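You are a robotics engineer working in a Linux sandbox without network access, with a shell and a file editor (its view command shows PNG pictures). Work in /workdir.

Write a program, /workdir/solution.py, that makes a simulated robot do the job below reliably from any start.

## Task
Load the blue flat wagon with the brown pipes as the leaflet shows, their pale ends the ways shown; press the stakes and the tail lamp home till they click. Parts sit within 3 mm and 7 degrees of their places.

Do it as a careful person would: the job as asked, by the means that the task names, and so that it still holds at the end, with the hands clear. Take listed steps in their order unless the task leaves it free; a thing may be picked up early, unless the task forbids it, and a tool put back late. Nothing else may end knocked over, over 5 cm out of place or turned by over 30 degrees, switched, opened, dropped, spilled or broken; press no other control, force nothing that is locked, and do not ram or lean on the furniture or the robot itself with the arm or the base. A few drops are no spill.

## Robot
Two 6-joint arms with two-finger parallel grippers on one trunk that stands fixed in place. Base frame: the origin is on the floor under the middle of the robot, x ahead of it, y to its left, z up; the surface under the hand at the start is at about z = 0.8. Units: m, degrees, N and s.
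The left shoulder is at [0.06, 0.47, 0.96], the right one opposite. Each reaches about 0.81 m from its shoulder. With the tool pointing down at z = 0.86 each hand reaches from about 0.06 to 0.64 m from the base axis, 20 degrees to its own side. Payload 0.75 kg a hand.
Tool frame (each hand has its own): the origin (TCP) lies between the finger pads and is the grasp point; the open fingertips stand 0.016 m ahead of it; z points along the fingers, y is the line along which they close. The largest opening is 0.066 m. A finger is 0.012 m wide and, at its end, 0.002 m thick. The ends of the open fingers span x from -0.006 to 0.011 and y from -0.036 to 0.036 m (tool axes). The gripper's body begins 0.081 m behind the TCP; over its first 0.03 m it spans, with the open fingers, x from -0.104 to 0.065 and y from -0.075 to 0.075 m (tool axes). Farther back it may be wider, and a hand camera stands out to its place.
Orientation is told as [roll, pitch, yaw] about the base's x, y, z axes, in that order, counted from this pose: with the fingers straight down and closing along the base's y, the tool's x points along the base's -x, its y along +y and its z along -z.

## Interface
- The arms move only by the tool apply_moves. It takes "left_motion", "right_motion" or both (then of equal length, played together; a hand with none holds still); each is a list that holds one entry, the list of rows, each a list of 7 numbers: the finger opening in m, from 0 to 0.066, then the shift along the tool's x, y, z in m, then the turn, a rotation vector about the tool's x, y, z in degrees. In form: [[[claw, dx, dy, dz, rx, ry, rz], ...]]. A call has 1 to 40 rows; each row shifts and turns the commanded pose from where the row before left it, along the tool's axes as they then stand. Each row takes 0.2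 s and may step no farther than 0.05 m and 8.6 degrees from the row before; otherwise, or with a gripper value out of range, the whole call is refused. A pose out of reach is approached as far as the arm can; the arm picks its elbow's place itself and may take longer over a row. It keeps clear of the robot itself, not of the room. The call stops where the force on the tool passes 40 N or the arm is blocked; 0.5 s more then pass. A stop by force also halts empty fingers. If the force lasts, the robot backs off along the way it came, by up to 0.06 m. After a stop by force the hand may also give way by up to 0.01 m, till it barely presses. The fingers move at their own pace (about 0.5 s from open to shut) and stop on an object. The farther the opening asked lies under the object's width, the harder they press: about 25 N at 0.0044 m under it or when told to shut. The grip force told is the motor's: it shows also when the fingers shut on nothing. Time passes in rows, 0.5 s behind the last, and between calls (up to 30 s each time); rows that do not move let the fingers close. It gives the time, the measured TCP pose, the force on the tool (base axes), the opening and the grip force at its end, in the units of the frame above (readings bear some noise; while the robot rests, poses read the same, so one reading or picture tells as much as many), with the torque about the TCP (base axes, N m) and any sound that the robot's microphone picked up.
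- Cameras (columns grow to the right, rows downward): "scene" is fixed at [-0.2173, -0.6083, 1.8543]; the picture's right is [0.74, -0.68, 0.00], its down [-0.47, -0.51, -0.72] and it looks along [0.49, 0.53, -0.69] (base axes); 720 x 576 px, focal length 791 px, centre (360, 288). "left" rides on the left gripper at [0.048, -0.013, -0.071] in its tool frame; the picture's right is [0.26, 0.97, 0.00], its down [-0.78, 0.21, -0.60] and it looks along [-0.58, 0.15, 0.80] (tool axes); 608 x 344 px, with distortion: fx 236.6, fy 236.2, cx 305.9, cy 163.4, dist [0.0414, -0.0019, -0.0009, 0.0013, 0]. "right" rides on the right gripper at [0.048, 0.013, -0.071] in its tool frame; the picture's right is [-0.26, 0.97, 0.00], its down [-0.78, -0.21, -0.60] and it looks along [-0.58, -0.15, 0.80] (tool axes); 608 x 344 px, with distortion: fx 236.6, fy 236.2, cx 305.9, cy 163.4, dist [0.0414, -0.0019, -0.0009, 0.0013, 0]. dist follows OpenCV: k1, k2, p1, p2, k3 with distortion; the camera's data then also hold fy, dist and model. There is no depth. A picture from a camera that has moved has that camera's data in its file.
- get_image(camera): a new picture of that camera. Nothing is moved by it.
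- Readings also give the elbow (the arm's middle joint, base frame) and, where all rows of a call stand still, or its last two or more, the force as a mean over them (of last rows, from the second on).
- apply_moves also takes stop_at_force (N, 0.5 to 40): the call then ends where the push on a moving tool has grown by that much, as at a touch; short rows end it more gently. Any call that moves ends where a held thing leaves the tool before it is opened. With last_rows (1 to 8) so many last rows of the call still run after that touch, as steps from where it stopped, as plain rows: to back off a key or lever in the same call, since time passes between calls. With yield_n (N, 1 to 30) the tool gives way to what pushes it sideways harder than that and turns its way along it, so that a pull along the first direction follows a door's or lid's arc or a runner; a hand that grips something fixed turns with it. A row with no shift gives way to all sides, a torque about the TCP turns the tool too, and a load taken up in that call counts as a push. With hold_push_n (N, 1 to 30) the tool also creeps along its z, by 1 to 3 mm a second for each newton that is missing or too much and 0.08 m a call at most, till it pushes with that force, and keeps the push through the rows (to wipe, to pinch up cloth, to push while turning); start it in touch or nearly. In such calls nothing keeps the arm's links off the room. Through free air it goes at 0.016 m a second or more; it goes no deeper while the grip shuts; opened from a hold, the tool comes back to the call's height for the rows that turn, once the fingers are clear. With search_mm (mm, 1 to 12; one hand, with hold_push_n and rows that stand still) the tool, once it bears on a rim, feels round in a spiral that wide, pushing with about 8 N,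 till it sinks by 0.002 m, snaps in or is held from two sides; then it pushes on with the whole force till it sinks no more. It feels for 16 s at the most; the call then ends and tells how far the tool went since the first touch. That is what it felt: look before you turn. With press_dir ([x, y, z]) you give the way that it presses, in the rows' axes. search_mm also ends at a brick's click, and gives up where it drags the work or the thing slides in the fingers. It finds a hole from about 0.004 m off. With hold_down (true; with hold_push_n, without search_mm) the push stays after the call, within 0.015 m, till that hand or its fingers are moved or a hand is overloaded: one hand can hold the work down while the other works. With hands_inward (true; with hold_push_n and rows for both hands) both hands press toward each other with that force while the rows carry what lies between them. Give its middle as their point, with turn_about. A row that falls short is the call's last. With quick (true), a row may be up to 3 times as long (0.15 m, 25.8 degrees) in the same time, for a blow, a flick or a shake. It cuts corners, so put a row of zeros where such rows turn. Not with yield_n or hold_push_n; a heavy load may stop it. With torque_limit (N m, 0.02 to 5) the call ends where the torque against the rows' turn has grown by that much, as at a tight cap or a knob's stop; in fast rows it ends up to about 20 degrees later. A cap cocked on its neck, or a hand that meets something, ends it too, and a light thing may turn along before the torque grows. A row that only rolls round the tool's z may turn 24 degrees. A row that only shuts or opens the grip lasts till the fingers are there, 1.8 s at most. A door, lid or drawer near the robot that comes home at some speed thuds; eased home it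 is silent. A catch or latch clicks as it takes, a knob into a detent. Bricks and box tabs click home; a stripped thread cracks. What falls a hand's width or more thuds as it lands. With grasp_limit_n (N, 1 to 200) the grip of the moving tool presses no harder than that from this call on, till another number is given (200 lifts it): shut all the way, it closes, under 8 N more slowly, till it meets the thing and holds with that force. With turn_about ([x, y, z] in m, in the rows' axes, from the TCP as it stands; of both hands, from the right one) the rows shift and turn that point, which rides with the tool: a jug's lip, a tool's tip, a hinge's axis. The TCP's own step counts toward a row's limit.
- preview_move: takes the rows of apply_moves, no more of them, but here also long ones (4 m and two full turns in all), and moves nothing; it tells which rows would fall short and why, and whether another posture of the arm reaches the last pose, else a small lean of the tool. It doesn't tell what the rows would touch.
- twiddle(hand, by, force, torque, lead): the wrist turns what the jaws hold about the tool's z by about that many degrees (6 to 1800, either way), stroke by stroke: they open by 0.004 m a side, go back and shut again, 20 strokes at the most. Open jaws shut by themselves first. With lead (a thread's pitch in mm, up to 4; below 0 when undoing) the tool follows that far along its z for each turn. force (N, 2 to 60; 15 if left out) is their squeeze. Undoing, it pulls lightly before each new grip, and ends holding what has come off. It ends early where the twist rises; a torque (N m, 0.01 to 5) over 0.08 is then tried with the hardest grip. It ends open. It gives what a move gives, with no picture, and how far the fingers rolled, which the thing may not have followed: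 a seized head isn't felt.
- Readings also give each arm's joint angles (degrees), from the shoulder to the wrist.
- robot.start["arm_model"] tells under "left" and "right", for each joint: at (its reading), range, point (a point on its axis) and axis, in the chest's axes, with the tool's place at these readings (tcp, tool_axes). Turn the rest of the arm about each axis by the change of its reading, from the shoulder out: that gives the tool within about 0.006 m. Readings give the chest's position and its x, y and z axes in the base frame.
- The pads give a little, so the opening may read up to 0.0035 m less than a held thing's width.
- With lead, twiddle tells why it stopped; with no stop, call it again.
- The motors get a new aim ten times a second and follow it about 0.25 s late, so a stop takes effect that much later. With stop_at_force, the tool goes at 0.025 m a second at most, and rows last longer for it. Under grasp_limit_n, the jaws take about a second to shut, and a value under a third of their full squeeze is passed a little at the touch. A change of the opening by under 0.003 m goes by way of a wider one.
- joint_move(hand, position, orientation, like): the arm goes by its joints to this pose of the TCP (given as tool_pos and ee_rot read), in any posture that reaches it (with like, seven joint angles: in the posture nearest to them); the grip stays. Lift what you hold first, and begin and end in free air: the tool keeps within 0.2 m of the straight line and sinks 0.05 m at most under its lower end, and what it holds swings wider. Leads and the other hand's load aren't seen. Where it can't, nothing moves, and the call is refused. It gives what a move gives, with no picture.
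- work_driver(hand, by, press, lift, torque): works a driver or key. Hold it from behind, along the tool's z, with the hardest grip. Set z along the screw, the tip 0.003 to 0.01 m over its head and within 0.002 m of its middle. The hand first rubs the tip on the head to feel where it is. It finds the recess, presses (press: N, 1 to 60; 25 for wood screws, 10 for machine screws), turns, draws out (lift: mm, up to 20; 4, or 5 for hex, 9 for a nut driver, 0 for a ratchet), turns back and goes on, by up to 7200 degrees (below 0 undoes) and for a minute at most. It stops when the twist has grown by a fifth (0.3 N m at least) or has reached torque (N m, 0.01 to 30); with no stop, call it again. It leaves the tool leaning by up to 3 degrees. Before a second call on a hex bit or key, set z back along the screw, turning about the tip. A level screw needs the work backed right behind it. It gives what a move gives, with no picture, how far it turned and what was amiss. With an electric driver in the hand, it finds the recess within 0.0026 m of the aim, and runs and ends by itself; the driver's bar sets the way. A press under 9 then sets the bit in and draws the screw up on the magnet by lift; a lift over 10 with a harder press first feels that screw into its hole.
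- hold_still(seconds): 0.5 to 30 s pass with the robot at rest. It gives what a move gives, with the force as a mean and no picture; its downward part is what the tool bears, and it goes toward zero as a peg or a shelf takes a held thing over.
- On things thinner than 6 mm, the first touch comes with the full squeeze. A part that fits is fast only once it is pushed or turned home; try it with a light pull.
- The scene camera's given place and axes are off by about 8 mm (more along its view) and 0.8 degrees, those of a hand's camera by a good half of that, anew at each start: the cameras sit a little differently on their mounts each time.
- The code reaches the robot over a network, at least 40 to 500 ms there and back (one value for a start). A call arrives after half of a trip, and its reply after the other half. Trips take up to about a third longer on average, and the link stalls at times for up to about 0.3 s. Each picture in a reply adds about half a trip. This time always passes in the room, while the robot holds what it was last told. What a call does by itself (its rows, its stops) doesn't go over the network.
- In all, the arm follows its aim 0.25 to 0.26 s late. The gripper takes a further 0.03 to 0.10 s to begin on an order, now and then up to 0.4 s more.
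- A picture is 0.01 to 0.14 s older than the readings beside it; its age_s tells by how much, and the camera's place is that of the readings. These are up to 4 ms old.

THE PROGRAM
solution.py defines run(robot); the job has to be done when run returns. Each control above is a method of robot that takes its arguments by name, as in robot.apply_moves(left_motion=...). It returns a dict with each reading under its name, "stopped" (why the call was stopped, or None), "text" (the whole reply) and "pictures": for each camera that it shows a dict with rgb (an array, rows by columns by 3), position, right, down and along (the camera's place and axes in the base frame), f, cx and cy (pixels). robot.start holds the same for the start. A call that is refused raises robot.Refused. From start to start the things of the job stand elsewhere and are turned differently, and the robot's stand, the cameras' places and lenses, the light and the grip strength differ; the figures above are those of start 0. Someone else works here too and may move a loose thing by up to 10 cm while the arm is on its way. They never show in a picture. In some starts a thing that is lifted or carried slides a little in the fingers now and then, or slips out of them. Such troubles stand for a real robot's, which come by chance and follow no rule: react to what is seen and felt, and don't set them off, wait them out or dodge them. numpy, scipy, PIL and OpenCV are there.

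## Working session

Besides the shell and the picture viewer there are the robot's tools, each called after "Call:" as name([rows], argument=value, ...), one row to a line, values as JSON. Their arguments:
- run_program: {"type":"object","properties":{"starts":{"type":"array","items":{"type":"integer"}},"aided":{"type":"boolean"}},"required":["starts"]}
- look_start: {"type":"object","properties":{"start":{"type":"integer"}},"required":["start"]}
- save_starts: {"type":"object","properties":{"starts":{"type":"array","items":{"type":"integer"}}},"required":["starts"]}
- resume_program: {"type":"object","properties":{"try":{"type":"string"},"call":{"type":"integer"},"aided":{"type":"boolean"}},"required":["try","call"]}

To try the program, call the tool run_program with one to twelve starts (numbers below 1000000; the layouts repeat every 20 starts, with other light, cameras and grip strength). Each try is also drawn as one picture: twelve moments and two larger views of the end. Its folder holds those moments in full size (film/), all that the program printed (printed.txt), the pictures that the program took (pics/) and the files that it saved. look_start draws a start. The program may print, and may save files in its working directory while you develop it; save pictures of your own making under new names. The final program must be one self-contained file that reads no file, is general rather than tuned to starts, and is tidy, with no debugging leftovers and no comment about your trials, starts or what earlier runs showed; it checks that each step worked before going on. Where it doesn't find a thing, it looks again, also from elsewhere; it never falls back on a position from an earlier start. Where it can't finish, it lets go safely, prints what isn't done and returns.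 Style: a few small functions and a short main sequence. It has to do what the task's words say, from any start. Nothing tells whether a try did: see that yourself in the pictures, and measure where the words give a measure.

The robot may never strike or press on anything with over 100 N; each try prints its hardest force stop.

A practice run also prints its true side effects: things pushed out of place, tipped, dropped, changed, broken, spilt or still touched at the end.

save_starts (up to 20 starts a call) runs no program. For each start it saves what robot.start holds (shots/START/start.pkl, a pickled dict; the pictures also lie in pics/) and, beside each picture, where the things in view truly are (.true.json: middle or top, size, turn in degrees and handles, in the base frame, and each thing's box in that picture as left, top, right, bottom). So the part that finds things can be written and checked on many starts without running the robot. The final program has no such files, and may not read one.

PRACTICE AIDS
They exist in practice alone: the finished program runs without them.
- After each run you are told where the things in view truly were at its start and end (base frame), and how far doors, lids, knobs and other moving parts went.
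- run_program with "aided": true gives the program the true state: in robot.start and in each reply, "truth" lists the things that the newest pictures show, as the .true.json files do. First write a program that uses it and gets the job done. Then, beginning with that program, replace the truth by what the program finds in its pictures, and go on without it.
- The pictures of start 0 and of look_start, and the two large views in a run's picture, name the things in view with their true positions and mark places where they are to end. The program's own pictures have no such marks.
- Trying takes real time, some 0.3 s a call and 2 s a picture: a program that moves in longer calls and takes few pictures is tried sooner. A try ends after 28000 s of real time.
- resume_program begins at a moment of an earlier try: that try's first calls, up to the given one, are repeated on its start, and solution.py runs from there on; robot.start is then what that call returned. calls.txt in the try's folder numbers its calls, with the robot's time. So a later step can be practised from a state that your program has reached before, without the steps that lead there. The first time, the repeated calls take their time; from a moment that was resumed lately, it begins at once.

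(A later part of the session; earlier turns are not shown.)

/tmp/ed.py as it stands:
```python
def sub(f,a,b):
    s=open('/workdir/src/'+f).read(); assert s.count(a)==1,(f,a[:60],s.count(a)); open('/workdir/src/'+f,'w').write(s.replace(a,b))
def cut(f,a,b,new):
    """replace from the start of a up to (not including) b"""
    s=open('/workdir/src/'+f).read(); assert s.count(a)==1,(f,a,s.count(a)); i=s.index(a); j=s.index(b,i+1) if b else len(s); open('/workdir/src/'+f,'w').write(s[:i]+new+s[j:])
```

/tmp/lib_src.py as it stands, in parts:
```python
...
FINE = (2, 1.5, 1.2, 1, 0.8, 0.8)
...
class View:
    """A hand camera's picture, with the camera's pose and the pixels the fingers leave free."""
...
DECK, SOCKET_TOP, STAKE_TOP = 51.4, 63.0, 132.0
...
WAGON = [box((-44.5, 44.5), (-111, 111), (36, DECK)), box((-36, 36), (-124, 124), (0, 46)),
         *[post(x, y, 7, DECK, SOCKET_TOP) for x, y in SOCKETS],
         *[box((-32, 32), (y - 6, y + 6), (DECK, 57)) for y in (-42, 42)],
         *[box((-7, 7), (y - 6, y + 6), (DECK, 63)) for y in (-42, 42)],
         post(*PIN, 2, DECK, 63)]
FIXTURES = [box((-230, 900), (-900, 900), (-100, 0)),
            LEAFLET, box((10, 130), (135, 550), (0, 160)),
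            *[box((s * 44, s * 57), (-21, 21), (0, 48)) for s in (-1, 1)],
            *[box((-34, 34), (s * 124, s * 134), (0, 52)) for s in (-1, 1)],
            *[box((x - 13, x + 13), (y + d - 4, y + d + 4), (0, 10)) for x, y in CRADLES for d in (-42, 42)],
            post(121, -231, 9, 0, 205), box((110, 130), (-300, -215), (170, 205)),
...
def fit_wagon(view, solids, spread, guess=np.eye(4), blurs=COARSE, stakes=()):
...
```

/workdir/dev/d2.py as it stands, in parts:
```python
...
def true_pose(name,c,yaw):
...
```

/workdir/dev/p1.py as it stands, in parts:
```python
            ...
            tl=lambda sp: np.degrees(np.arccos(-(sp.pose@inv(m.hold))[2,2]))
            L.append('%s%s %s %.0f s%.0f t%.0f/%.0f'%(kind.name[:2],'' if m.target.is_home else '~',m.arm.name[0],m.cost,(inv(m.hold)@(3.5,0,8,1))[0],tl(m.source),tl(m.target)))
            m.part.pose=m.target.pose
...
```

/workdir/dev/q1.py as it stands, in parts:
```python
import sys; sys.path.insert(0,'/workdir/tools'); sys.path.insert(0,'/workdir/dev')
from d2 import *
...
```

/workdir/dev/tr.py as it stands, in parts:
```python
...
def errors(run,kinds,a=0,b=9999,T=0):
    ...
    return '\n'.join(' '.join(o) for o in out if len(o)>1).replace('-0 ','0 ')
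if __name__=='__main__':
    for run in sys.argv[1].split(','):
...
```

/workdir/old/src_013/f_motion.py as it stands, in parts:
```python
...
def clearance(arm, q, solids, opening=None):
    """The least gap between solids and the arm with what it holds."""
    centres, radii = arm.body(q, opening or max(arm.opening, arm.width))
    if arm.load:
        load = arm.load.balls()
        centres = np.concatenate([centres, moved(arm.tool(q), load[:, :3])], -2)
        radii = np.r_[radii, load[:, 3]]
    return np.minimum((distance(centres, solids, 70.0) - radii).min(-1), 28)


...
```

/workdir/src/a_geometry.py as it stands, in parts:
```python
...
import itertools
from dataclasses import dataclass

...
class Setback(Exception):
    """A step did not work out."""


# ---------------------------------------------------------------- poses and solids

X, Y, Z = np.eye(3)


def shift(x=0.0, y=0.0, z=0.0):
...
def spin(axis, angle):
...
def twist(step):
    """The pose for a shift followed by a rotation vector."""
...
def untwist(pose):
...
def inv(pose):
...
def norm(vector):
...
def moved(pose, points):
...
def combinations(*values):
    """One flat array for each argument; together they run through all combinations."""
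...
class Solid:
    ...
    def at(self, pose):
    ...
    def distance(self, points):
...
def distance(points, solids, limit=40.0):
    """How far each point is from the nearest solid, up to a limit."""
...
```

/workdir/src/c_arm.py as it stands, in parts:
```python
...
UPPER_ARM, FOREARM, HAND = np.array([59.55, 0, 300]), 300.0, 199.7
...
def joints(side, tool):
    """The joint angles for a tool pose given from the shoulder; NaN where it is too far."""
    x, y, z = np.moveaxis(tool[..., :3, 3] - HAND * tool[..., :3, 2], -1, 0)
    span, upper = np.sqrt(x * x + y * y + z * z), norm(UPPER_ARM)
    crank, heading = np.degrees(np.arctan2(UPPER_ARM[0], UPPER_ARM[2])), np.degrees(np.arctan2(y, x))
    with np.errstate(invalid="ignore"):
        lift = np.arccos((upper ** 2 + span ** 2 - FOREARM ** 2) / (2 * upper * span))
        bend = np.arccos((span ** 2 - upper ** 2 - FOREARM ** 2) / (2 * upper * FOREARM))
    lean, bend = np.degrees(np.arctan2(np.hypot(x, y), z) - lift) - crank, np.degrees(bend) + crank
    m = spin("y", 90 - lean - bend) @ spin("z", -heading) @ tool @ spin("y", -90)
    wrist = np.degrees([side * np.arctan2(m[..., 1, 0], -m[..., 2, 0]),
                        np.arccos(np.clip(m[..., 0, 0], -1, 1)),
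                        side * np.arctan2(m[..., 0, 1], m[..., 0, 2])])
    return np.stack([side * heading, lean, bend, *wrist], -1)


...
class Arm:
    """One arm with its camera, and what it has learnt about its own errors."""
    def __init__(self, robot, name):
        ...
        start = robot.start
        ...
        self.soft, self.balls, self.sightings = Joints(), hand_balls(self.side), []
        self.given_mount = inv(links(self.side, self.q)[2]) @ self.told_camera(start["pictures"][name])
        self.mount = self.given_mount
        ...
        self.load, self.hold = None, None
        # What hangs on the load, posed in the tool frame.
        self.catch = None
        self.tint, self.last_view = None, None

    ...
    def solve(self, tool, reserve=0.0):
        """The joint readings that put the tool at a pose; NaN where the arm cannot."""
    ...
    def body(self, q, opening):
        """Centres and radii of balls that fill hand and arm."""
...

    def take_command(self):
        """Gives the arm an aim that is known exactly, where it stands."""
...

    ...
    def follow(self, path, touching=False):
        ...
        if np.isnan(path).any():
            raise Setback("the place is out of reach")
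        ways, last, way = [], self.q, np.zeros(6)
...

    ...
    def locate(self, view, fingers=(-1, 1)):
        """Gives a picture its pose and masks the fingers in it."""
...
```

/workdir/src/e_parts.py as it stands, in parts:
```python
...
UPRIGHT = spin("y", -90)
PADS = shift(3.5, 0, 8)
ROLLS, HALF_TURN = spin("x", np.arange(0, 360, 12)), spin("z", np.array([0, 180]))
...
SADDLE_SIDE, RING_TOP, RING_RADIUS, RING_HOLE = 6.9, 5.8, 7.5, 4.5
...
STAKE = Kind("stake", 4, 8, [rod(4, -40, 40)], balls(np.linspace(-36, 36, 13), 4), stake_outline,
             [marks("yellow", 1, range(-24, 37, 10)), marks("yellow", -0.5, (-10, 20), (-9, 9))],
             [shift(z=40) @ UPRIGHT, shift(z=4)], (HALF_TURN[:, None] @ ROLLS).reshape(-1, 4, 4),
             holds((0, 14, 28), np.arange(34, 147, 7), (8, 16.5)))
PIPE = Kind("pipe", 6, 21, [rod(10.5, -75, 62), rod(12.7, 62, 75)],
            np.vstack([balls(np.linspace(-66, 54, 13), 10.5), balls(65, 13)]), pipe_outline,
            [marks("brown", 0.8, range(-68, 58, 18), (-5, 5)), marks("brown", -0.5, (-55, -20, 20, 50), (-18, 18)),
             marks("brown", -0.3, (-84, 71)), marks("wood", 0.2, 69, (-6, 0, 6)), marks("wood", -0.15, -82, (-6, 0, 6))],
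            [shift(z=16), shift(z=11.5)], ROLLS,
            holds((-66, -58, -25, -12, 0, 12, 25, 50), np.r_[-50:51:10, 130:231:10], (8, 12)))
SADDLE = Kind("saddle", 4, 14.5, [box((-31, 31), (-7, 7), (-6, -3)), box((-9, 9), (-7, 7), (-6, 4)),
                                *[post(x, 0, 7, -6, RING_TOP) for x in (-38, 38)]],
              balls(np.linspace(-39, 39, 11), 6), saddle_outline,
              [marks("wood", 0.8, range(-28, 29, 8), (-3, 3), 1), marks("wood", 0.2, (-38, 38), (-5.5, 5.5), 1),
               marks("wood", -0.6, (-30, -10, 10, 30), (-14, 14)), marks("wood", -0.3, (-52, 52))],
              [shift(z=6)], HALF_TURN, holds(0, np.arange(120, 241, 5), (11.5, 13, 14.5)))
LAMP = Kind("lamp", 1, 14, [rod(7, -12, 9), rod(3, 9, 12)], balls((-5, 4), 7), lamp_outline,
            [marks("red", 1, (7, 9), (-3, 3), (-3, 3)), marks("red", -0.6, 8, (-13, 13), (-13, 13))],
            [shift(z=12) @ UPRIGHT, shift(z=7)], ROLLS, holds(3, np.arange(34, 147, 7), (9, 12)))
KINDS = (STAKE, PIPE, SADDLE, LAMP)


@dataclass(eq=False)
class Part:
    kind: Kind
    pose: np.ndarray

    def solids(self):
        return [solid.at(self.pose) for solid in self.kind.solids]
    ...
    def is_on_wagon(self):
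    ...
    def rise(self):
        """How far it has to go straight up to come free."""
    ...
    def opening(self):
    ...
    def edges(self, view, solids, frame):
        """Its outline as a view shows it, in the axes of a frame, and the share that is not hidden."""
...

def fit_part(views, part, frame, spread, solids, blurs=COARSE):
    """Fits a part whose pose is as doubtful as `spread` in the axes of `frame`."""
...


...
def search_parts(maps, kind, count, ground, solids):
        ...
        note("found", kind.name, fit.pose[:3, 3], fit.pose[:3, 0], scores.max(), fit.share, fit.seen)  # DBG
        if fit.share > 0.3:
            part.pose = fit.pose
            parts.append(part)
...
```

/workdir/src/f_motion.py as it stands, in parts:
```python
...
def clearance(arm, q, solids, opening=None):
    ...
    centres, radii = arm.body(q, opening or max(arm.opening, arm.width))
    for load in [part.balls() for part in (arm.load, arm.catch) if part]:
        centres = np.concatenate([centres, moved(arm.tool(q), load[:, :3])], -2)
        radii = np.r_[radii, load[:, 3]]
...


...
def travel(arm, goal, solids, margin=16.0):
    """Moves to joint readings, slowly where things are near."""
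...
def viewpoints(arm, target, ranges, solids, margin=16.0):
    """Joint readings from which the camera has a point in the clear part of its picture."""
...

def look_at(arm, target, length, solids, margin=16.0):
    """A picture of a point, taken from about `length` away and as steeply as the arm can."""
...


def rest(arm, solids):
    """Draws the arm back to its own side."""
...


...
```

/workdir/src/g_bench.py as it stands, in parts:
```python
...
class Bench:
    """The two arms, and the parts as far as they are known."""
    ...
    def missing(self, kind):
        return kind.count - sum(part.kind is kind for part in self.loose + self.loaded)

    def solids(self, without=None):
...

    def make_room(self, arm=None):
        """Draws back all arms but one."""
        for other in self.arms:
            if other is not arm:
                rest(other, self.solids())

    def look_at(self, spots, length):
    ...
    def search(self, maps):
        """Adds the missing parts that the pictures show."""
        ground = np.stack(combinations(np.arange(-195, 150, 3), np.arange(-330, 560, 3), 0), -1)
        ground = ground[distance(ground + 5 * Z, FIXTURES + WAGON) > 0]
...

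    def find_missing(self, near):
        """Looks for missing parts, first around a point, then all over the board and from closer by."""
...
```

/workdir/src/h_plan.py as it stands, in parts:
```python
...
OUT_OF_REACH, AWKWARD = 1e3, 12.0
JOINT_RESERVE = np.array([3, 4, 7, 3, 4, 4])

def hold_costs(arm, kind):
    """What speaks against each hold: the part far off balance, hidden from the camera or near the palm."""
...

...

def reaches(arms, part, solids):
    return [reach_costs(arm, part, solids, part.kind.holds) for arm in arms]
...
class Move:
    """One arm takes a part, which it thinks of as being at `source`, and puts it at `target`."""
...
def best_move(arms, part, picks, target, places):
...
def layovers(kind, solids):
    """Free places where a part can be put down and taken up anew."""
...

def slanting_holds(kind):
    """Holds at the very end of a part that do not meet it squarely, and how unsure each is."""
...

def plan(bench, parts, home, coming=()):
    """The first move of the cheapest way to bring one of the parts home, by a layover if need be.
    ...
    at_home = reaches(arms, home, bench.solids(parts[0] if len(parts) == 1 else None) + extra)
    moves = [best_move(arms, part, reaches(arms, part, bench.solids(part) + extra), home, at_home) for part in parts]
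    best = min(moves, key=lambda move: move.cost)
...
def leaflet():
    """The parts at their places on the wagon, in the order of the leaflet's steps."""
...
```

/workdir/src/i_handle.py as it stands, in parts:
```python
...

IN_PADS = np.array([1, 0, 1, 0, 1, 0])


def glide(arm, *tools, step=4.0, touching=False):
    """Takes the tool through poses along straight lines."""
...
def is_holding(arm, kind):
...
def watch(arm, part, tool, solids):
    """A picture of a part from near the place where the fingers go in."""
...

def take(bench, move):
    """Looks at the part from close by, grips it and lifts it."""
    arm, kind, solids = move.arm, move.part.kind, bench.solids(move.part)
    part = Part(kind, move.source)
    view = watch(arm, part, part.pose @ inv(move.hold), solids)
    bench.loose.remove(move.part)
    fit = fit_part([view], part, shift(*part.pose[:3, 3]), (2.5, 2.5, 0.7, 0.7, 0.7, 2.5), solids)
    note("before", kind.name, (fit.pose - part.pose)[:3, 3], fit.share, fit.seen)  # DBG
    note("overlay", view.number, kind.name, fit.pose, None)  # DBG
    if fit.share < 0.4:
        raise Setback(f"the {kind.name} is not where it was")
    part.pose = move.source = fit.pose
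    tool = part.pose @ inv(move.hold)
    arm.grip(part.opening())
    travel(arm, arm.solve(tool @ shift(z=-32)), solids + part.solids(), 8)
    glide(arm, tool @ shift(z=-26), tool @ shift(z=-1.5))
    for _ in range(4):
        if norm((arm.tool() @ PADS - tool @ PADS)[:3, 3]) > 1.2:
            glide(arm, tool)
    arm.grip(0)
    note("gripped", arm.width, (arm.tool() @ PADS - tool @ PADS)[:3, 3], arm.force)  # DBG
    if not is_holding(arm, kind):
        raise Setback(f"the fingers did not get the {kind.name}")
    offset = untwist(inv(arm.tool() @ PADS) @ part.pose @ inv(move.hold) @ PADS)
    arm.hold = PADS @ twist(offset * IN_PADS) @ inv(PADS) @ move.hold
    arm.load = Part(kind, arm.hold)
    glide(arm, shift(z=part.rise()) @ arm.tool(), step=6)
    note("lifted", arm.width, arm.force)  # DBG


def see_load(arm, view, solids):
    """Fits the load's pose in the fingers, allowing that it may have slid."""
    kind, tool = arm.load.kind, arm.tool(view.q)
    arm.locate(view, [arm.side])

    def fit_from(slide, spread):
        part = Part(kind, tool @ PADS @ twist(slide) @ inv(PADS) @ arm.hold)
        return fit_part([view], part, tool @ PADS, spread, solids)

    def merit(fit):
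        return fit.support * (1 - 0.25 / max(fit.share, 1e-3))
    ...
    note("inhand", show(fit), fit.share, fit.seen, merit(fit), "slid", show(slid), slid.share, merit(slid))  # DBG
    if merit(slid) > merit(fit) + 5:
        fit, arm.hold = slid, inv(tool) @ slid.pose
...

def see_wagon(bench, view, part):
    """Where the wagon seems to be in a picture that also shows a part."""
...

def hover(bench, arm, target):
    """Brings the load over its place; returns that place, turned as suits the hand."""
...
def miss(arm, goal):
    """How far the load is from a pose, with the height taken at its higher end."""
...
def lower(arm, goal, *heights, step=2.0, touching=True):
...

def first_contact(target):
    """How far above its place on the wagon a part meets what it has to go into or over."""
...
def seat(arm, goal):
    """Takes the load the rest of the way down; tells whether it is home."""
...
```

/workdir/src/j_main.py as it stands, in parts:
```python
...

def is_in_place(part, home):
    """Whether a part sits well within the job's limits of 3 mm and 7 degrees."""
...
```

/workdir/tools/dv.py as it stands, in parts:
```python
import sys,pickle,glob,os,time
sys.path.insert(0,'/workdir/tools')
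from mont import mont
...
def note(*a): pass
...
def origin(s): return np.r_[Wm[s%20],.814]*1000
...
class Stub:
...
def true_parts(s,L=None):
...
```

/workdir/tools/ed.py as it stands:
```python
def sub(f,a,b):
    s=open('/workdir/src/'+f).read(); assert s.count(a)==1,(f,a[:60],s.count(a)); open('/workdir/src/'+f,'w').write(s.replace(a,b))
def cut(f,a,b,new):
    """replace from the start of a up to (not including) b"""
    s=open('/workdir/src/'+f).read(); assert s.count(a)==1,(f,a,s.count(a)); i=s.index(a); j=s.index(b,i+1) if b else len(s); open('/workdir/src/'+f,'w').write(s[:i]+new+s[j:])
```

```bash
cd /workdir; python - <<'E'
import sys; sys.path.insert(0,'/workdir/tools')
from ed import *
# ---- arm
sub('c_arm.py','''        # What hangs on the load, posed in the tool frame.
        self.catch = None
''','''        self.failed_holds = []
''')
sub('c_arm.py','''    """The joint angles for a tool pose given from the shoulder; NaN where it is too far."""''','''    """The joint angles that come nearest to a tool pose given from the shoulder."""''')
sub('c_arm.py','''    with np.errstate(invalid="ignore"):
        lift = np.arccos((upper ** 2 + span ** 2 - FOREARM ** 2) / (2 * upper * span))
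        bend = np.arccos((span ** 2 - upper ** 2 - FOREARM ** 2) / (2 * upper * FOREARM))
''','''    lift = np.arccos(np.clip((upper ** 2 + span ** 2 - FOREARM ** 2) / (2 * upper * span), -1, 1))
    bend = np.arccos(np.clip((span ** 2 - upper ** 2 - FOREARM ** 2) / (2 * upper * FOREARM), -1, 1))
''')
sub('f_motion.py','''    for load in [part.balls() for part in (arm.load, arm.catch) if part]:
''','''    if arm.load:
        load = arm.load.balls()
''')
cut('f_motion.py','def look_at','def rest','''def steepest_viewpoint(arm, target, length, solids):
    """How awkward the best view of a point from about `length` away is, and its joint readings."""
    q, tilt = viewpoints(arm, target, length, solids)
    if not len(q):
        return np.inf, np.full(6, np.nan)
    costs = tilt + 0.1 * norm(q - arm.q) + 0.1 * abs(q[:, 3])
    return costs.min(), q[costs.argmin()]


def look_at(arm, target, length, solids):
    travel(arm, steepest_viewpoint(arm, target, length, solids)[1], solids)
    return arm.look()


''')
# ---- parts
sub('e_parts.py','''KINDS = (STAKE, PIPE, SADDLE, LAMP)
''','''KINDS = (STAKE, PIPE, SADDLE, LAMP)

# A stake that stands in a saddle's ring and then leans away from the saddle jams there and lifts it.
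IN_RING = shift(38, 0, 34.5) @ UPRIGHT
LEANING, HANGING = shift(x=38) @ spin("y", (18, -11)) @ shift(x=-38)
HOOKED = replace(STAKE, turns=np.eye(4)[None],
                 balls=np.vstack([np.c_[moved(pose, kind.balls[:, :3]), kind.balls[:, 3]]
                                  for kind, pose in ((STAKE, IN_RING), (SADDLE, HANGING))]))
''')
sub('a_geometry.py','from dataclasses import dataclass','from dataclasses import dataclass, replace')
sub('e_parts.py','        if fit.share > 0.3:\n','        if fit.share > max(0.3, 1 - scores.max()) and fit.seen > 0.25:\n')
# ---- bench
sub('g_bench.py','''        return kind.count - sum(part.kind is kind for part in self.loose + self.loaded)
''','''        held = [arm.load for arm in self.arms if arm.load]
        return kind.count - sum(part.kind is kind for part in self.loose + self.loaded + held)
''')
sub('g_bench.py','np.arange(-195, 150, 3)','np.arange(-186, 150, 3)')
# ---- plan
cut('h_plan.py','def hold_costs','def reaches','''def tip_hidden(arm, holds):
    """By how many degrees a stake's lower end is outside the part of the picture that the fingers leave clear."""
    x, _, z = (moved(holds, -36 * X[None])[:, 0] - arm.mount[:3, 3]).T
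    return np.clip(abs(np.degrees(np.arctan2(-x, z)) - 14) - 6, 0, 12)


def hold_costs(arm, kind):
    """What speaks against each hold: the part off balance, hard to see or near the palm, or a mishap with it."""
    palm = arm.balls[arm.balls[:, 4] == 0]
    gap = (distance(moved(inv(kind.holds), palm[:, :3]), kind.solids, 60.0) - palm[:, 3]).min(1)
    pads = (inv(kind.holds) @ PADS)[:, :3, 3]
    costs = OUT_OF_REACH * (gap < 4) + 0.03 * abs(pads[:, 0]) + 0.3 * abs(pads[:, 2])
    if kind is STAKE:
        costs += 0.5 * tip_hidden(arm, kind.holds) + 4 * (arm.name == "right")
    if kind is PIPE:
        costs += 3 * np.maximum(-kind.holds[:, 2, 0] * np.sign(kind.holds[:, 0, 0]) - 0.3, 0)
    return costs + sum(0.5 + 1.5 * (norm(untwist(inv(hold) @ kind.holds)) < 15) for hold in arm.failed_holds)


def way_out(saddle):
    """The poses that a hooked saddle goes through on its way up from the board, away from the wagon."""
    side = np.sign(saddle[..., 0, 3])
    return [shift(x * side, 0, z) @ saddle @ LEANING for x, z in ((0, 0), (3, 8), (9, 30))]


def stations(part, poses, holds):
    """The tool's poses at a part and on its way there and back."""
    tools = poses @ inv(holds)
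    if part.kind is HOOKED:
        return [tools, *[pose @ inv(holds) for pose in way_out(poses)[::-2]], shift(z=part.rise()) @ tools]
    return [tools, shift(z=part.rise()) @ tools, tools @ shift(z=-15), tools @ shift(z=-32)]


def reach_costs(arm, part, solids, holds, leeway=0.0):
    """For each hold, how awkward it is to have a part at its place, and its best pose there."""
    poses = part.pose @ part.kind.turns
    stages = stations(part, poses[:, None], holds)
    tilt = np.degrees(np.arccos(np.clip(-stages[0][..., 2, 2], -1, 1)))
    costs, usable, crowding = np.square(tilt / 45), tilt < 70, np.zeros(tilt.shape)
    reserve = np.clip(np.r_[10 - arm.balls[:, 2], np.full(11, 200)] / 30, 0, 8)
    for stage, tool in enumerate(stages):
        q = arm.solve(tool[usable], JOINT_RESERVE * (1 - 0.6 * (len(holds) == 1)))
        usable[usable] = reached = ~np.isnan(q[:, 0])
        q = q[reached]
        centres, radii = arm.body(q, part.opening())
        gaps = distance(centres, solids, 60.0) - radii - reserve
        strain = np.square(np.maximum(60 - q[:, 2], 0) / 15) + np.square(np.maximum(30 - q[:, 4], 0) / 12)
        costs[usable] += (strain + np.square(q[:, 3] / 70) + np.square(q[:, 5] / 150)) / 2 * (stage < 2)
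        crowding[usable] = np.maximum(crowding[usable], np.exp(-np.minimum(gaps, 20) / 2).sum(1) / 2)
        usable[usable] = gaps.min(1) > 0.3 - leeway
    costs = np.where(usable, costs + crowding, OUT_OF_REACH)
    return costs.min(0), poses[costs.argmin(0)]


''')
cut('h_plan.py','def slanting_holds','def plan','''def slanting_holds():
    """Holds at the very end of a pipe that do not meet it squarely, and how unsure each is."""
    place, yaw, lean, flip = combinations((-71, 56), range(-20, 21, 10), range(-60, 61, 5), (0, 180))
    return shift(3.6, 0, 15) @ spin("z", flip) @ spin("y", lean) @ spin("z", yaw) @ shift(x=-place), np.square(yaw / 8)


def dig_out(bench, part):
    """Moves into the open for a part that is hemmed in, brushing its neighbours if need be."""
    kind, solids, moves = part.kind, bench.solids(part), []
    for arm in bench.arms:
        holds, doubts = slanting_holds() if kind is PIPE else (kind.holds, hold_costs(arm, kind))
        picks, sources = reach_costs(arm, part, solids, holds, 4.5)
        good = np.argsort(picks + doubts)[:20]
        for spot in layovers(kind, solids):
            costs = (picks + doubts)[good] + reach_costs(arm, spot, solids, holds[good])[0]
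            best = good[costs.argmin()]
            moves.append(Move(costs.min(), arm, part, holds[best], sources[best], spot))
    return moves


def least_effort(bench, part, solids):
    return min(costs.min() for costs, _ in reaches(bench.arms, part, solids))


def stuck_saddles(bench):
    """The saddles that lie where no fingers can get at them."""
    return [part for part in bench.loose if part.kind is SADDLE and least_effort(bench, part, FIXTURES + WAGON) > AWKWARD]


def ring_costs(arm, saddles, solids, holds):
    """For each hold on a hooked saddle, the least cost of having it at one of these places, and that place."""
    places, costs = [Part(HOOKED, saddle.pose @ turn) for saddle in saddles for turn in HALF_TURN], []
    for place in places:
        shaft = moved(np.array([place.pose, *way_out(place.pose)]) @ IN_RING, STAKE.balls[2:, :3])
        ring, eyes = (place.pose @ IN_RING)[:3, 3] - 28 * Z, (place.pose @ inv(holds) @ arm.mount)[:, :3, 3] + 17 * Z
        hidden = distance(np.linspace(ring, eyes, 20)[2:], solids, 5.0).min(0) < 3
        costs.append(reach_costs(arm, place, solids, holds)[0] + 3 * hidden + OUT_OF_REACH * (distance(shaft, solids).min() < 5.5))
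    return np.min(costs, 0), [places[index] for index in np.argmin(costs, 0)]


def casts(bench, arm, saddle, holds):
    """For each hold on a stake, the best move that lifts a saddle by a ring and lays it in the open."""
    solids, hooked = bench.solids(saddle), (holds[:, None] @ ROLLS @ inv(IN_RING)).reshape(-1, 4, 4)
    picks, sources = ring_costs(arm, [saddle], solids, hooked)
    places, spots = ring_costs(arm, layovers(SADDLE, solids), solids, hooked)
    best = (picks + places).reshape(len(holds), -1).argmin(1) + len(ROLLS) * np.arange(len(holds))
    return [Move(picks[k] + places[k], arm, saddle, hooked[k], sources[k].pose, spots[k]) for k in best]


def hooking_costs(bench, arm):
    """For each hold on a stake, how awkward it makes the hooking of the stuck saddles."""
    costs, usable = np.zeros(len(STAKE.holds)), tip_hidden(arm, STAKE.holds) < 2
    for saddle in stuck_saddles(bench):
        costs[usable] += np.minimum([cast.cost for cast in casts(bench, arm, saddle, STAKE.holds[usable])], 60)
        costs[~usable] += 60
    return costs


''')
sub('h_plan.py','''    moves = [best_move(arms, part, reaches(arms, part, bench.solids(part) + extra), home''','''    if kind is STAKE:
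        at_home = [(costs + hooking_costs(bench, arm), poses) for arm, (costs, poses) in zip(arms, at_home)]
    moves = [best_move(arms, part, reaches(arms, part, bench.solids(part) + extra), home''')
E
python - <<'E'
import sys; sys.path.insert(0,'/workdir/tools')
from ed import *
sub('i_handle.py','''IN_PADS = np.array([1, 0, 1, 0, 1, 0])
''','''IN_PADS = np.array([1, 0, 1, 0, 1, 0])
CHANCE = np.random.default_rng(0)
''')
cut('i_handle.py','def take','def see_load','''def take(bench, move):
    """Looks at the part from close by and grips it."""
    arm, kind, solids = move.arm, move.part.kind, bench.solids(move.part)
    part = Part(kind, move.source)
    view = watch(arm, part, part.pose @ inv(move.hold), solids)
    fit = fit_part([view], part, shift(*part.pose[:3, 3]), (2.5, 2.5, 0.7, 0.7, 0.7, 2.5), solids)
    note("before", kind.name, (fit.pose - part.pose)[:3, 3], fit.share, fit.seen)  # DBG
    note("overlay", view.number, kind.name, fit.pose, None)  # DBG
    if fit.share < 0.4 and not part.is_on_wagon():
        bench.loose.remove(move.part)
        raise Setback(f"the {kind.name} is not where it was")
    part.pose = move.source = fit.pose
    tool = part.pose @ inv(move.hold)
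    arm.grip(part.opening())
    travel(arm, arm.solve(tool @ shift(z=-32)), solids + part.solids(), 8)
    bench.loose.remove(move.part)
    if not close_on(arm, tool) or not is_holding(arm, kind):
        release(arm, part)
        raise Setback(f"the fingers did not get the {kind.name}")
    offset = untwist(inv(arm.tool() @ PADS) @ part.pose @ inv(move.hold) @ PADS)
    arm.hold = PADS @ twist(offset * IN_PADS) @ inv(PADS) @ move.hold
    arm.load = Part(kind, arm.hold)


def close_on(arm, tool):
    """Brings the pads to their place and shuts them, unless something is in the way."""
    glide(arm, tool @ shift(z=-26), tool @ shift(z=-1.5))
    for attempt in range(4):
        left = norm(((arm.tool() - tool) @ PADS)[:3, 3])
        if left < 1.2:
            break
        if left > 5 and attempt:
            note("blocked", left, arm.force)  # DBG
            return False
        glide(arm, tool)
    arm.grip(0)
    note("gripped", arm.width, (arm.tool() @ PADS - tool @ PADS)[:3, 3], arm.force)  # DBG
    return True


def release(arm, part):
    """Takes the pressure off, opens the fingers and backs away."""
    glide(arm, arm.tool(), touching=True)
    arm.grip(part.opening())
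    arm.load = None
    glide(arm, arm.tool() @ shift(z=-32))


''')
sub('i_handle.py','    if merit(slid) > merit(fit) + 5:','    if merit(slid) > merit(fit) + 5 and slid.share > 0.42:')
cut('i_handle.py','def see_wagon','def hover','''def see_wagon(bench, view, solids):
    """Where the wagon seems to be in a picture that also shows further solids."""
    stakes = [other for other in bench.loaded if other.kind is STAKE]
    fit = fit_wagon(view, bench.solids() + solids, (1, 1, 1, 0.3, 0.3, 0.3), blurs=FINE, stakes=stakes)
    note("local", untwist(fit.pose), fit.support, fit.share)  # DBG
    return fit.pose


def sight(bench, arm, target):
    """Sees the load in the fingers; returns the pose that a target seems to have from here."""
    if not is_holding(arm, arm.load.kind):
        raise Setback(f"the {arm.load.kind.name} has slipped out of the fingers")
    view = arm.look()
    held = see_load(arm, view, bench.solids())
    wagon = see_wagon(bench, view, held.solids())
    note("overlay", view.number, held.kind.name, held.pose, wagon)  # DBG
    return wagon @ target.pose


''')
cut('i_handle.py','def first_contact',None,'''def feed_in(arm, aim, gate, seat):
    """Lowers the load past the height where it meets a hole or a pin, trying a little aside where it catches.

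    `aim` sights the pose it is to get; `seat` takes it the rest of the way and tells whether it is home.
    """
    goal = aim()
    for attempt in range(14):
        lower(arm, goal, gate + 7, step=3, touching=False)
        x, y, yaw = CHANCE.normal(size=3) * np.clip(0.25 * (attempt - 1), 0, 0.9)
        goal = aim()
        goal = shift(*goal[:3, 3] + (x, y, 0)) @ spin("z", 0.5 * yaw) @ shift(*-goal[:3, 3]) @ goal
        if lower(arm, goal, gate + 4, gate - 8, step=1.2)[2] < gate - 3.5 and seat(arm, goal):
            return goal
    raise Setback(f"the {arm.load.kind.name} does not go in")


def set_down(arm, goal):
    return lower(arm, goal, 3, -2)[2] < 4


def press_home(arm, goal):
    for height in (-1, -4, -7, -11):
        if not arm.has_clicked and miss(arm, goal)[2] < 7.5:
            lower(arm, goal, height)
    return arm.has_clicked


def slide(arm, length):
    """Moves a pipe along its grooves until the readings show that it has gone that far."""
    goal = aim = shift(y=length, z=0.7) @ arm.tool()
    for attempt in range(5):
        left = ((goal - arm.tool()) @ PADS)[1, 3]
        if abs(left) < 0.5:
            break
        aim = shift(y=np.clip(left, -1.5, 1.5) * (attempt > 0)) @ aim
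        glide(arm, aim, step=1.5, touching=True)
        note("slide", length, ((goal - arm.tool()) @ PADS)[:3, 3], arm.force)  # DBG


def lay_pipe(bench, arm, target):
    lower(arm, sight(bench, arm, target), 20, step=3, touching=False)
    goal = sight(bench, arm, target)
    if lower(arm, goal, 6)[2] < 9:
        lower(arm, goal, -0.5)
    if miss(arm, goal)[2] > 17:
        raise Setback("the pipe does not go in")
    slide(arm, -miss(arm, goal)[1])


def put(bench, arm, target):
    """Puts the load down and lets go of it."""
    target, arm.has_clicked = hover(bench, arm, target), False
    if not target.is_on_wagon():
        lower(arm, target.pose, 10, -0.5)
    elif target.kind is PIPE:
        lay_pipe(bench, arm, target)
    elif target.kind is SADDLE:
        feed_in(arm, lambda: sight(bench, arm, target), STAKE_TOP + 4 - target.pose[2, 3], set_down)
    else:
        feed_in(arm, lambda: sight(bench, arm, target), SOCKET_TOP - DECK - 0.5, press_home)
    release(arm, target)


def inspect(bench, arm, target):
    """A part as a steep picture shows it, or None if neither arm sees it at its place."""
    is_pipe = target.kind is PIPE
    point, lengths = moved(target.pose, 50 * is_pipe * X[None])[0], (150, 190)

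    def effort(viewer):
        return steepest_viewpoint(viewer, point, lengths, bench.solids() + target.solids())[0] + 8 * (viewer is not arm)

    for viewer in sorted(bench.arms, key=effort):
        with contextlib.suppress(Setback):
            bench.make_room(viewer, target.solids())
            view = look_at(viewer, point, lengths, bench.solids() + target.solids())
            held = Part(STAKE, viewer.tool() @ viewer.load.pose).solids() if viewer.load else []
            wagon = see_wagon(bench, view, target.solids() + held)
            solids = [solid.at(wagon) for solid in bench.solids()] + held
            guesses = [wagon @ target.pose @ shift(x=x) for x in range(-24 * is_pipe, 24 * is_pipe + 1, 6)]
            fit = max((fit_part([view], Part(target.kind, guess), shift(*guess[:3, 3]), (2, 2.5, 1, 1, 1, 2), solids)
                       for guess in guesses), key=lambda fit: fit.support)
            note("inspect", viewer.name, target.kind.name, (inv(wagon) @ fit.pose - target.pose)[:3, 3], (inv(wagon) @ fit.pose - target.pose)[:3, 0] * 57, fit.share, fit.seen)  # DBG
            note("overlay", view.number, target.kind.name, fit.pose, wagon)  # DBG
            if fit.share > 0.35 and fit.seen > 0.25:
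                return Part(target.kind, inv(wagon) @ fit.pose)
    return None


# ---------------------------------------------------------------- hooking a saddle with a stake

def sight_ring(bench, arm, saddle):
    """Sees the stake in the fingers and the saddle under it; returns the pose that the saddle seems to have."""
    guess = Part(SADDLE, sight(bench, arm, saddle))
    held = Part(STAKE, arm.tool() @ arm.load.pose)
    fit = fit_part([arm.last_view], guess, shift(*guess.pose[:3, 3]), (1.5, 1.5, 0.3, 0.4, 0.4, 2), bench.solids() + held.solids())
    note("ring", (fit.pose - guess.pose)[:3, 3], fit.share, fit.seen)  # DBG
    note("overlay", arm.last_view.number, "saddle", fit.pose, guess.pose @ inv(saddle.pose))  # DBG
    if fit.share < 0.25 < fit.seen:
        raise Setback("the saddle is not where it was")
    saddle.pose = saddle.pose @ inv(guess.pose) @ fit.pose
    return fit.pose


def hook(bench, cast):
    """Sets the stake into a ring of the saddle, lifts it and lays it down at its new place."""
    arm, stake = cast.arm, cast.arm.load
    in_ring, spot = inv(cast.hold) @ stake.pose, cast.target.pose
    saddle = inspect(bench, arm, Part(SADDLE, cast.source))
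    if not saddle:
        raise Setback("the saddle is not where it was")
    bench.make_room(arm)
    travel(arm, arm.solve(shift(z=24) @ saddle.pose @ in_ring @ inv(stake.pose)), bench.solids() + saddle.solids())
    goal = feed_in(arm, lambda: sight_ring(bench, arm, saddle) @ in_ring, RING_TOP + 5.5, set_down)
    to_tool = in_ring @ inv(stake.pose)
    try:
        arm.load = Part(HOOKED, inv(to_tool))
        glide(arm, *[pose @ to_tool for pose in way_out(shift(z=-1.5) @ goal @ inv(in_ring))], step=2, touching=True)
        travel(arm, arm.solve(shift(z=30) @ spot @ LEANING @ to_tool), bench.solids())
        glide(arm, spot @ LEANING @ to_tool, spot @ to_tool, step=2, touching=True)
    finally:
        arm.load = stake
    glide(arm, shift(z=24) @ spot @ to_tool, step=3)


def hook_stuck_saddles(bench, arm):
    """Brings the stuck saddles into the open with the stake that the arm holds."""
    for _ in range(5):
        moves = [casts(bench, arm, saddle, arm.load.pose[None])[0] for saddle in stuck_saddles(bench)]
        cast = min(moves, key=lambda move: move.cost, default=None)
        if not cast or cast.cost >= OUT_OF_REACH or not is_holding(arm, STAKE):
            break
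        note("CAST", arm.name, cast.cost, cast.source[:3, 3], cast.source[:3, 0], cast.target.pose[:3, 3], cast.target.pose[:3, 0])  # DBG
        bench.loose.remove(cast.part)
        try:
            hook(bench, cast)
            bench.loose += filter(None, [inspect(bench, arm, Part(SADDLE, cast.target.pose))])
        except Setback as setback:
            report(setback)
            glide(arm, shift(z=20) @ arm.tool())
        bench.find_missing(cast.source[:3, 3])
        bench.make_room(arm)

''')
sub('g_bench.py','''    def make_room(self, arm=None):
        """Draws back all arms but one."""
        for other in self.arms:
            if other is not arm:
                rest(other, self.solids())
''','''    def make_room(self, arm=None, further_solids=()):
        """Draws back all arms but one."""
        for other in self.arms:
            if other is not arm:
                rest(other, self.solids() + list(further_solids))
''')
sub('a_geometry.py','''    """A step did not work out."""

''','''    """A step did not work out."""


def report(setback):
    print(f"Setback: {setback}.")
    note("SETBACK", str(setback))  # DBG

''')
cut('j_main.py','def is_in_place','def run','''def is_in_line(part, home):
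    """Whether a part lies at its place on the wagon, or only too far along it."""
    offset = abs(part.pose - home.pose)
    return home.is_on_wagon() and offset[0, 3] < 4 and offset[2, 3] < 6 and offset[:3, 0].max() < 0.12


def carry(bench, move):
    """Makes a move; after a mishap the hand is freed first."""
    arm = move.arm
    bench.make_room(arm)
    try:
        take(bench, move)
        if move.part.kind is PIPE and is_in_line(move.part, move.target):
            slide(arm, (move.target.pose - move.part.pose)[1, 3])
            release(arm, move.target)
        else:
            glide(arm, shift(z=move.part.rise()) @ arm.tool(), step=6)
            note("lifted", arm.width, arm.force)  # DBG
            if move.part.kind is STAKE:
                hook_stuck_saddles(bench, arm)
            put(bench, arm, move.target)
        arm.failed_holds.clear()
    except Setback:
        free_hand(bench, move)
        raise


def free_hand(bench, move):
    """Puts back what the hand still holds and takes the hand up out of the way."""
    arm, kind = move.arm, move.part.kind
    arm.failed_holds.append(move.hold)
    if arm.load and is_holding(arm, kind):
        glide(arm, shift(z=max(STAKE_TOP + 18 - (arm.tool() @ arm.load.pose)[2, 3], 0)) @ arm.tool())
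        for place in [Part(kind, move.source)] + layovers(kind, bench.solids()):
            with contextlib.suppress(Setback):
                put(bench, arm, place)
                break
    if arm.opening == 0:
        release(arm, move.part)


def hemmed_in(bench, steps):
    """The loose parts that can be taken now but would be hard to take once the wagon is loaded."""
    load, stuck = [solid for step in steps for solid in step.solids()], stuck_saddles(bench)
    return [part for part in bench.loose if part.kind is not STAKE and part not in stuck
            and least_effort(bench, part, bench.solids(part) + load) > AWKWARD / 2]


def clear_away(bench, steps):
    """Moves parts that the load would hem in into the open."""
    waiting = hemmed_in(bench, steps)
    for _ in range(10):
        if not waiting:
            break
        part, others = waiting.pop(0), list(bench.loose)
        last = max(index for index, step in enumerate(steps) if step.kind is part.kind)
        try:
            move = plan(bench, [part], steps[last], steps[:last])
            if move.target is not steps[last]:
                carry(bench, move)
                bench.loose += filter(None, [inspect(bench, move.arm, move.target)])
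        except Setback as setback:
            report(setback)
        bench.find_missing(part.pose[:3, 3])
        waiting += [part for part in hemmed_in(bench, steps) if part not in others]


def outcome(bench, move):
    """The part as it lies after a move; stakes and lamp have shown by their click that they are home."""
    target = move.target
    if target.is_on_wagon() and target.kind in (STAKE, LAMP):
        return target
    part = inspect(bench, move.arm, target)
    if not part:
        bench.find_missing(target.pose[:3, 3])
        return target if target.is_on_wagon() and bench.missing(target.kind) else None
    if is_in_line(part, target):
        offset = (part.pose - target.pose)[1, 3]
        return target if abs(offset) < 1.5 or target.kind is SADDLE else Part(PIPE, shift(y=offset) @ target.pose)
    return part


def bring_home(bench, home):
    """Brings a part to its place on the wagon, however many moves that takes."""
    for _ in range(10):
        if not any(part.kind is home.kind for part in bench.loose):
            bench.find_missing(home.pose[:3, 3])
        parts = [part for part in bench.loose if part.kind is home.kind]
        if not parts:
            raise Setback(f"no {home.kind.name} is to be found")
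        move = plan(bench, [part for part in parts if part.is_on_wagon()][:1] or parts, home)
        try:
            carry(bench, move)
        except Setback as setback:
            report(setback)
            bench.find_missing(move.source[:3, 3])
            continue
        part = outcome(bench, move)
        if part is home:
            return bench.loaded.append(home)
        bench.loose += filter(None, [part])
    raise Setback(f"a {home.kind.name} could not be put in place")


''')
E
./build.sh; cat > dev/k1.py <<'E'
# kinematic dry run on true layouts (no vision, no physics)
import sys; sys.path.insert(0,'/workdir/tools'); sys.path.insert(0,'/workdir/dev')
import dv; from d2 import *
G=dv.__dict__; L=[]; S={}
def nt(k,*a):
    if k=='plan': L.append('%s%s %s %.0f s%.0f'%(a[0][:2],'' if a[3] else '~',a[1][0],a[2],a[4][0]))
    if k=='CAST': L.append('CAST %s %.0f (%.0f,%.0f)>(%.0f,%.0f)'%(a[0][0],a[1],*(a[2]+38*a[3])[:2],*a[4][:2]))
    if k=='ring': S['ring']=a[2]
    if k=='inspect' and a[0]=='right': L.append('R')
    if k=='route' and a[1]>0.25: L.append('slack%.1f'%a[1])
    if k=='SETBACK': L.append('!!'+a[0])
G['note']=nt
def follow(self,path,touching=False):
    if np.isnan(path).any(): raise Setback('the place is out of reach')
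    self.q=path[-1]; S['t']+=0.5+0.2*len(path); self.has_clicked=touching
def grip(self,o): self.opening=o; self.width=o or S['kind'].width; S['t']+=1.1
def look(self):
    v=View(S['start']['pictures'][self.name],self.q,self.width); self.locate(v); self.last_view=v; v.number=0; S['n']+=1; return v
Arm.follow,Arm.grip,Arm.look,Arm.force=follow,grip,look,0
class F: pass
def fp(views,part,*a):
    f=F(); f.pose,f.share,f.seen=part.pose,1,1; S['kind']=part.kind; f.support=-abs(part.pose[1,3]) if part.is_on_wagon() else -min([99]+[norm(part.pose[:3,3]-p) for p in [S.get('tg',0)]])
    if views[0] is not S.get('v'):
        S['v']=views[0]; sn=part.edges(views[0],a[2],np.eye(4))[1]
        if sn<0.3: L.append('(seen %.2f)'%sn)
    return f
insp=G['inspect']
def ins(b,a,t): S['tg']=t.pose[:3,3]; return insp(b,a,t)
G['inspect']=ins
G['fit_part']=fp; G['see_load']=lambda arm,view,solids: Part(arm.load.kind,arm.tool()@arm.load.pose); G['see_wagon']=lambda *a: np.eye(4)
G['print']=lambda *a: None
Bench.find_missing=lambda self,near: None
def setup(s):
    L.clear(); S.update(t=0,n=0,start=Stub(s).start)
    b=Bench(Stub(s))
    for a in b.arms: a.errors[:3]=a.shoulder-origin(s); a.look()
    b.loose=[Part(KN[n],true_pose(n,c,y)) for n,c,y,t in true_parts(s)]
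    if not any(p.kind is LAMP for p in b.loose): b.loose.append(Part(LAMP,shift(-134,350,12)@UPRIGHT))
    if s%20==16 and b.missing(SADDLE): b.loose.append(Part(SADDLE,shift(-128,-125,6)))
    return b
def dry(s,edit=None,upto=99):
    b=setup(s); t0=time.time()
    if edit: edit(b)
    steps=leaflet()
    try:
        b.make_room(); clear_away(b,steps); L.append('//')
        for h in steps[:upto]: bring_home(b,h)
        b.make_room()
    except Setback as e: L.append('END '+str(e))
    import builtins; builtins.print(s,'%.0fs sim%.0f n%d'%(time.time()-t0,S['t'],S['n']),'|'.join(L)[:int(os.environ.get('W',330))],flush=True)
if __name__=='__main__':
    for s in map(int,sys.argv[1:]): dry(s,upto=int(os.environ.get('UPTO',99)))
E
cd dev; (UPTO=2 python k1.py 0 1 6 7 8 > /tmp/o1 2>&1 & UPTO=2 python k1.py 9 10 12 14 19 > /tmp/o2 2>&1; wait); cat /tmp/o1 /tmp/o2
```

```text
1723 ../solution.py
0 26s sim131 n12 //|st l 69 s36|CAST l 5 (51,-46)>(-170,20)|R|(seen 0.00)|(seen 0.00)|st l 60 s-0
1 15s sim123 n12 //|st l 4 s0|CAST l 2 (103,-11)>(-142,-120)|st l 0 s-0
6 17s sim146 n12 //|st r 13 s6|CAST r 4 (95,-109)>(-142,-120)|(seen 0.29)|R|st l 0 s-0
7 15s sim118 n12 //|st l 6 s0|CAST l 4 (91,32)>(-142,-120)|st l 0 s-0
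8 21s sim123 n12 //|st l 62 s0|CAST l 1 (-76,100)>(-156,500)|st l 60 s-0
9 16s sim111 n12 //|st l 3 s28|CAST l 1 (-55,-45)>(-156,62)|st l 0 s0
10 16s sim121 n12 //|st l 3 s0|CAST l 2 (87,32)>(-156,-22)|st l 0 s0
12 21s sim74 n8 //|st l 61 s0|st l 60 s-0
14 16s sim120 n12 //|st l 10 s6|CAST l 4 (91,-127)>(-142,-120)|st l 0 s0
19 14s sim117 n12 //|st l 2 s28|CAST l 0 (66,-32)>(-128,20)|st l 0 s0
```

```bash
cd /workdir/dev; cat > k3.py <<'E'
from k1 import *
import builtins; P=builtins.print
HH=holds((-10,0,7,14,21,28,34),np.arange(20,161,7),(8,12,16.5))
pl,le,de=combinations((-10,0,7,14,21,28,34),np.arange(20,161,7),(8,12,16.5))
for s in map(int,sys.argv[1:]):
    b=setup(s)
    for sad in stuck_saddles(b):
        for arm in b.arms:
            th=tip_hidden(arm,HH); solids=b.solids(sad); hooked=(HH[:,None]@ROLLS@inv(IN_RING)).reshape(-1,4,4)
            for turn in HALF_TURN:
                place=Part(HOOKED,sad.pose@turn)
                shaft=distance(moved(np.array([place.pose,*way_out(place.pose)])@IN_RING,STAKE.balls[2:,:3]),solids).min()
                c=reach_costs(arm,place,solids,hooked)[0].reshape(len(HH),-1).min(1); c0=reach_costs(arm,place,[],hooked)[0].reshape(len(HH),-1).min(1)
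                o=[]
                for m in (th<2,th<6,th<99):
                    k=np.flatnonzero(m)[c[m].argmin()]; o.append('%d/%d %.1f(p%.0f l%.0f d%.0f h%.0f)'%((c[m]<99).sum(),(c0[m]<99).sum(),c[k],pl[k],le[k],de[k],th[k]) if c[k]<99 else '0/%d'%(c0[m]<99).sum())
                if c0.min()<99: P(s,arm.name[0],(place.pose@IN_RING)[:2,3].round(),'shaft %.1f'%shaft,' | '.join(o))
E
python k3.py 0 8 12 6 14
```

```text
0 l [58. 51.] shaft 6.9 0/137 | 1/203 2.8(p21 l132 d16 h5) | 44/380 1.3(p34 l55 d16 h10)
0 l [ 94. -17.] shaft 16.0 2/33 3.0(p0 l132 d16 h0) | 4/46 2.6(p14 l139 d16 h5) | 20/165 2.5(p21 l139 d16 h7)
0 r [ 94. -17.] shaft 16.0 0/5 | 0/11 | 2/62 3.5(p34 l146 d16 h12)
0 l [ 51. -46.] shaft 5.7 6/78 0.8(p34 l111 d16 h1) | 19/118 0.5(p34 l118 d16 h4) | 72/294 0.5(p34 l118 d16 h4)
0 l [  53. -122.] shaft 14.1 0/17 | 0/23 | 20/96 3.7(p28 l146 d16 h12)
0 r [ 51. -46.] shaft 5.7 0/18 | 0/29 | 4/89 4.7(p34 l27 d16 h12)
0 r [  53. -122.] shaft 14.1 15/64 0.7(p21 l118 d16 h0) | 36/98 0.7(p21 l118 d16 h0) | 132/270 0.7(p21 l118 d16 h0)
8 l [-50.  28.] shaft -2.4 43/162 0.1(p34 l97 d16 h0) | 65/230 0.1(p34 l97 d16 h0) | 138/420 0.1(p34 l97 d16 h0)
8 l [-76. 100.] shaft 16.0 150/156 0.1(p34 l90 d16 h0) | 215/221 0.1(p34 l90 d16 h0) | 380/399 0.1(p34 l90 d16 h0)
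8 l [106. -38.] shaft 16.0 0/28 | 2/40 2.7(p14 l139 d16 h5) | 16/149 2.7(p14 l139 d16 h5)
8 l [66. 28.] shaft 11.5 0/126 | 11/189 1.6(p34 l118 d16 h3) | 40/367 1.3(p34 l125 d16 h6)
12 l [ 53. -80.] shaft -1.9 3/57 1.6(p28 l118 d8 h2) | 12/85 1.0(p34 l118 d16 h4) | 51/254 1.0(p34 l118 d16 h4)
12 r [ 117. -122.] shaft 16.0 0/20 | 0/30 | 0/126
12 r [ 53. -80.] shaft -1.9 0/41 | 5/63 1.2(p28 l125 d16 h5) | 64/211 1.0(p34 l132 d16 h9)
6 l [ 51. -47.] shaft -1.2 4/78 0.9(p34 l111 d16 h1) | 13/117 0.7(p34 l118 d16 h4) | 49/294 0.7(p34 l118 d16 h4)
6 l [  95. -109.] shaft 16.0 0/12 | 0/17 | 0/34
6 r [ 51. -47.] shaft -1.2 0/27 | 0/36 | 19/135 1.9(p34 l139 d16 h11)
6 r [  95. -109.] shaft 16.0 3/42 1.7(p0 l132 d16 h0) | 8/62 1.6(p14 l139 d16 h5) | 47/205 1.5(p21 l139 d16 h7)
14 l [ 55. -59.] shaft 1.8 39/147 0.2(p34 l104 d16 h0) | 63/212 0.2(p34 l104 d16 h0) | 109/390 0.2(p34 l104 d16 h0)
14 l [  91. -127.] shaft 14.2 2/32 2.8(p0 l132 d16 h0) | 4/45 2.7(p14 l139 d16 h5) | 22/159 2.7(p21 l139 d16 h7)
14 r [ 55. -59.] shaft 1.8 0/21 | 0/30 | 6/124 3.0(p34 l146 d16 h12)
14 r [  91. -127.] shaft 14.2 6/53 1.7(p0 l132 d16 h0) | 9/74 1.7(p0 l132 d16 h0) | 96/241 1.7(p0 l132 d16 h0)
```

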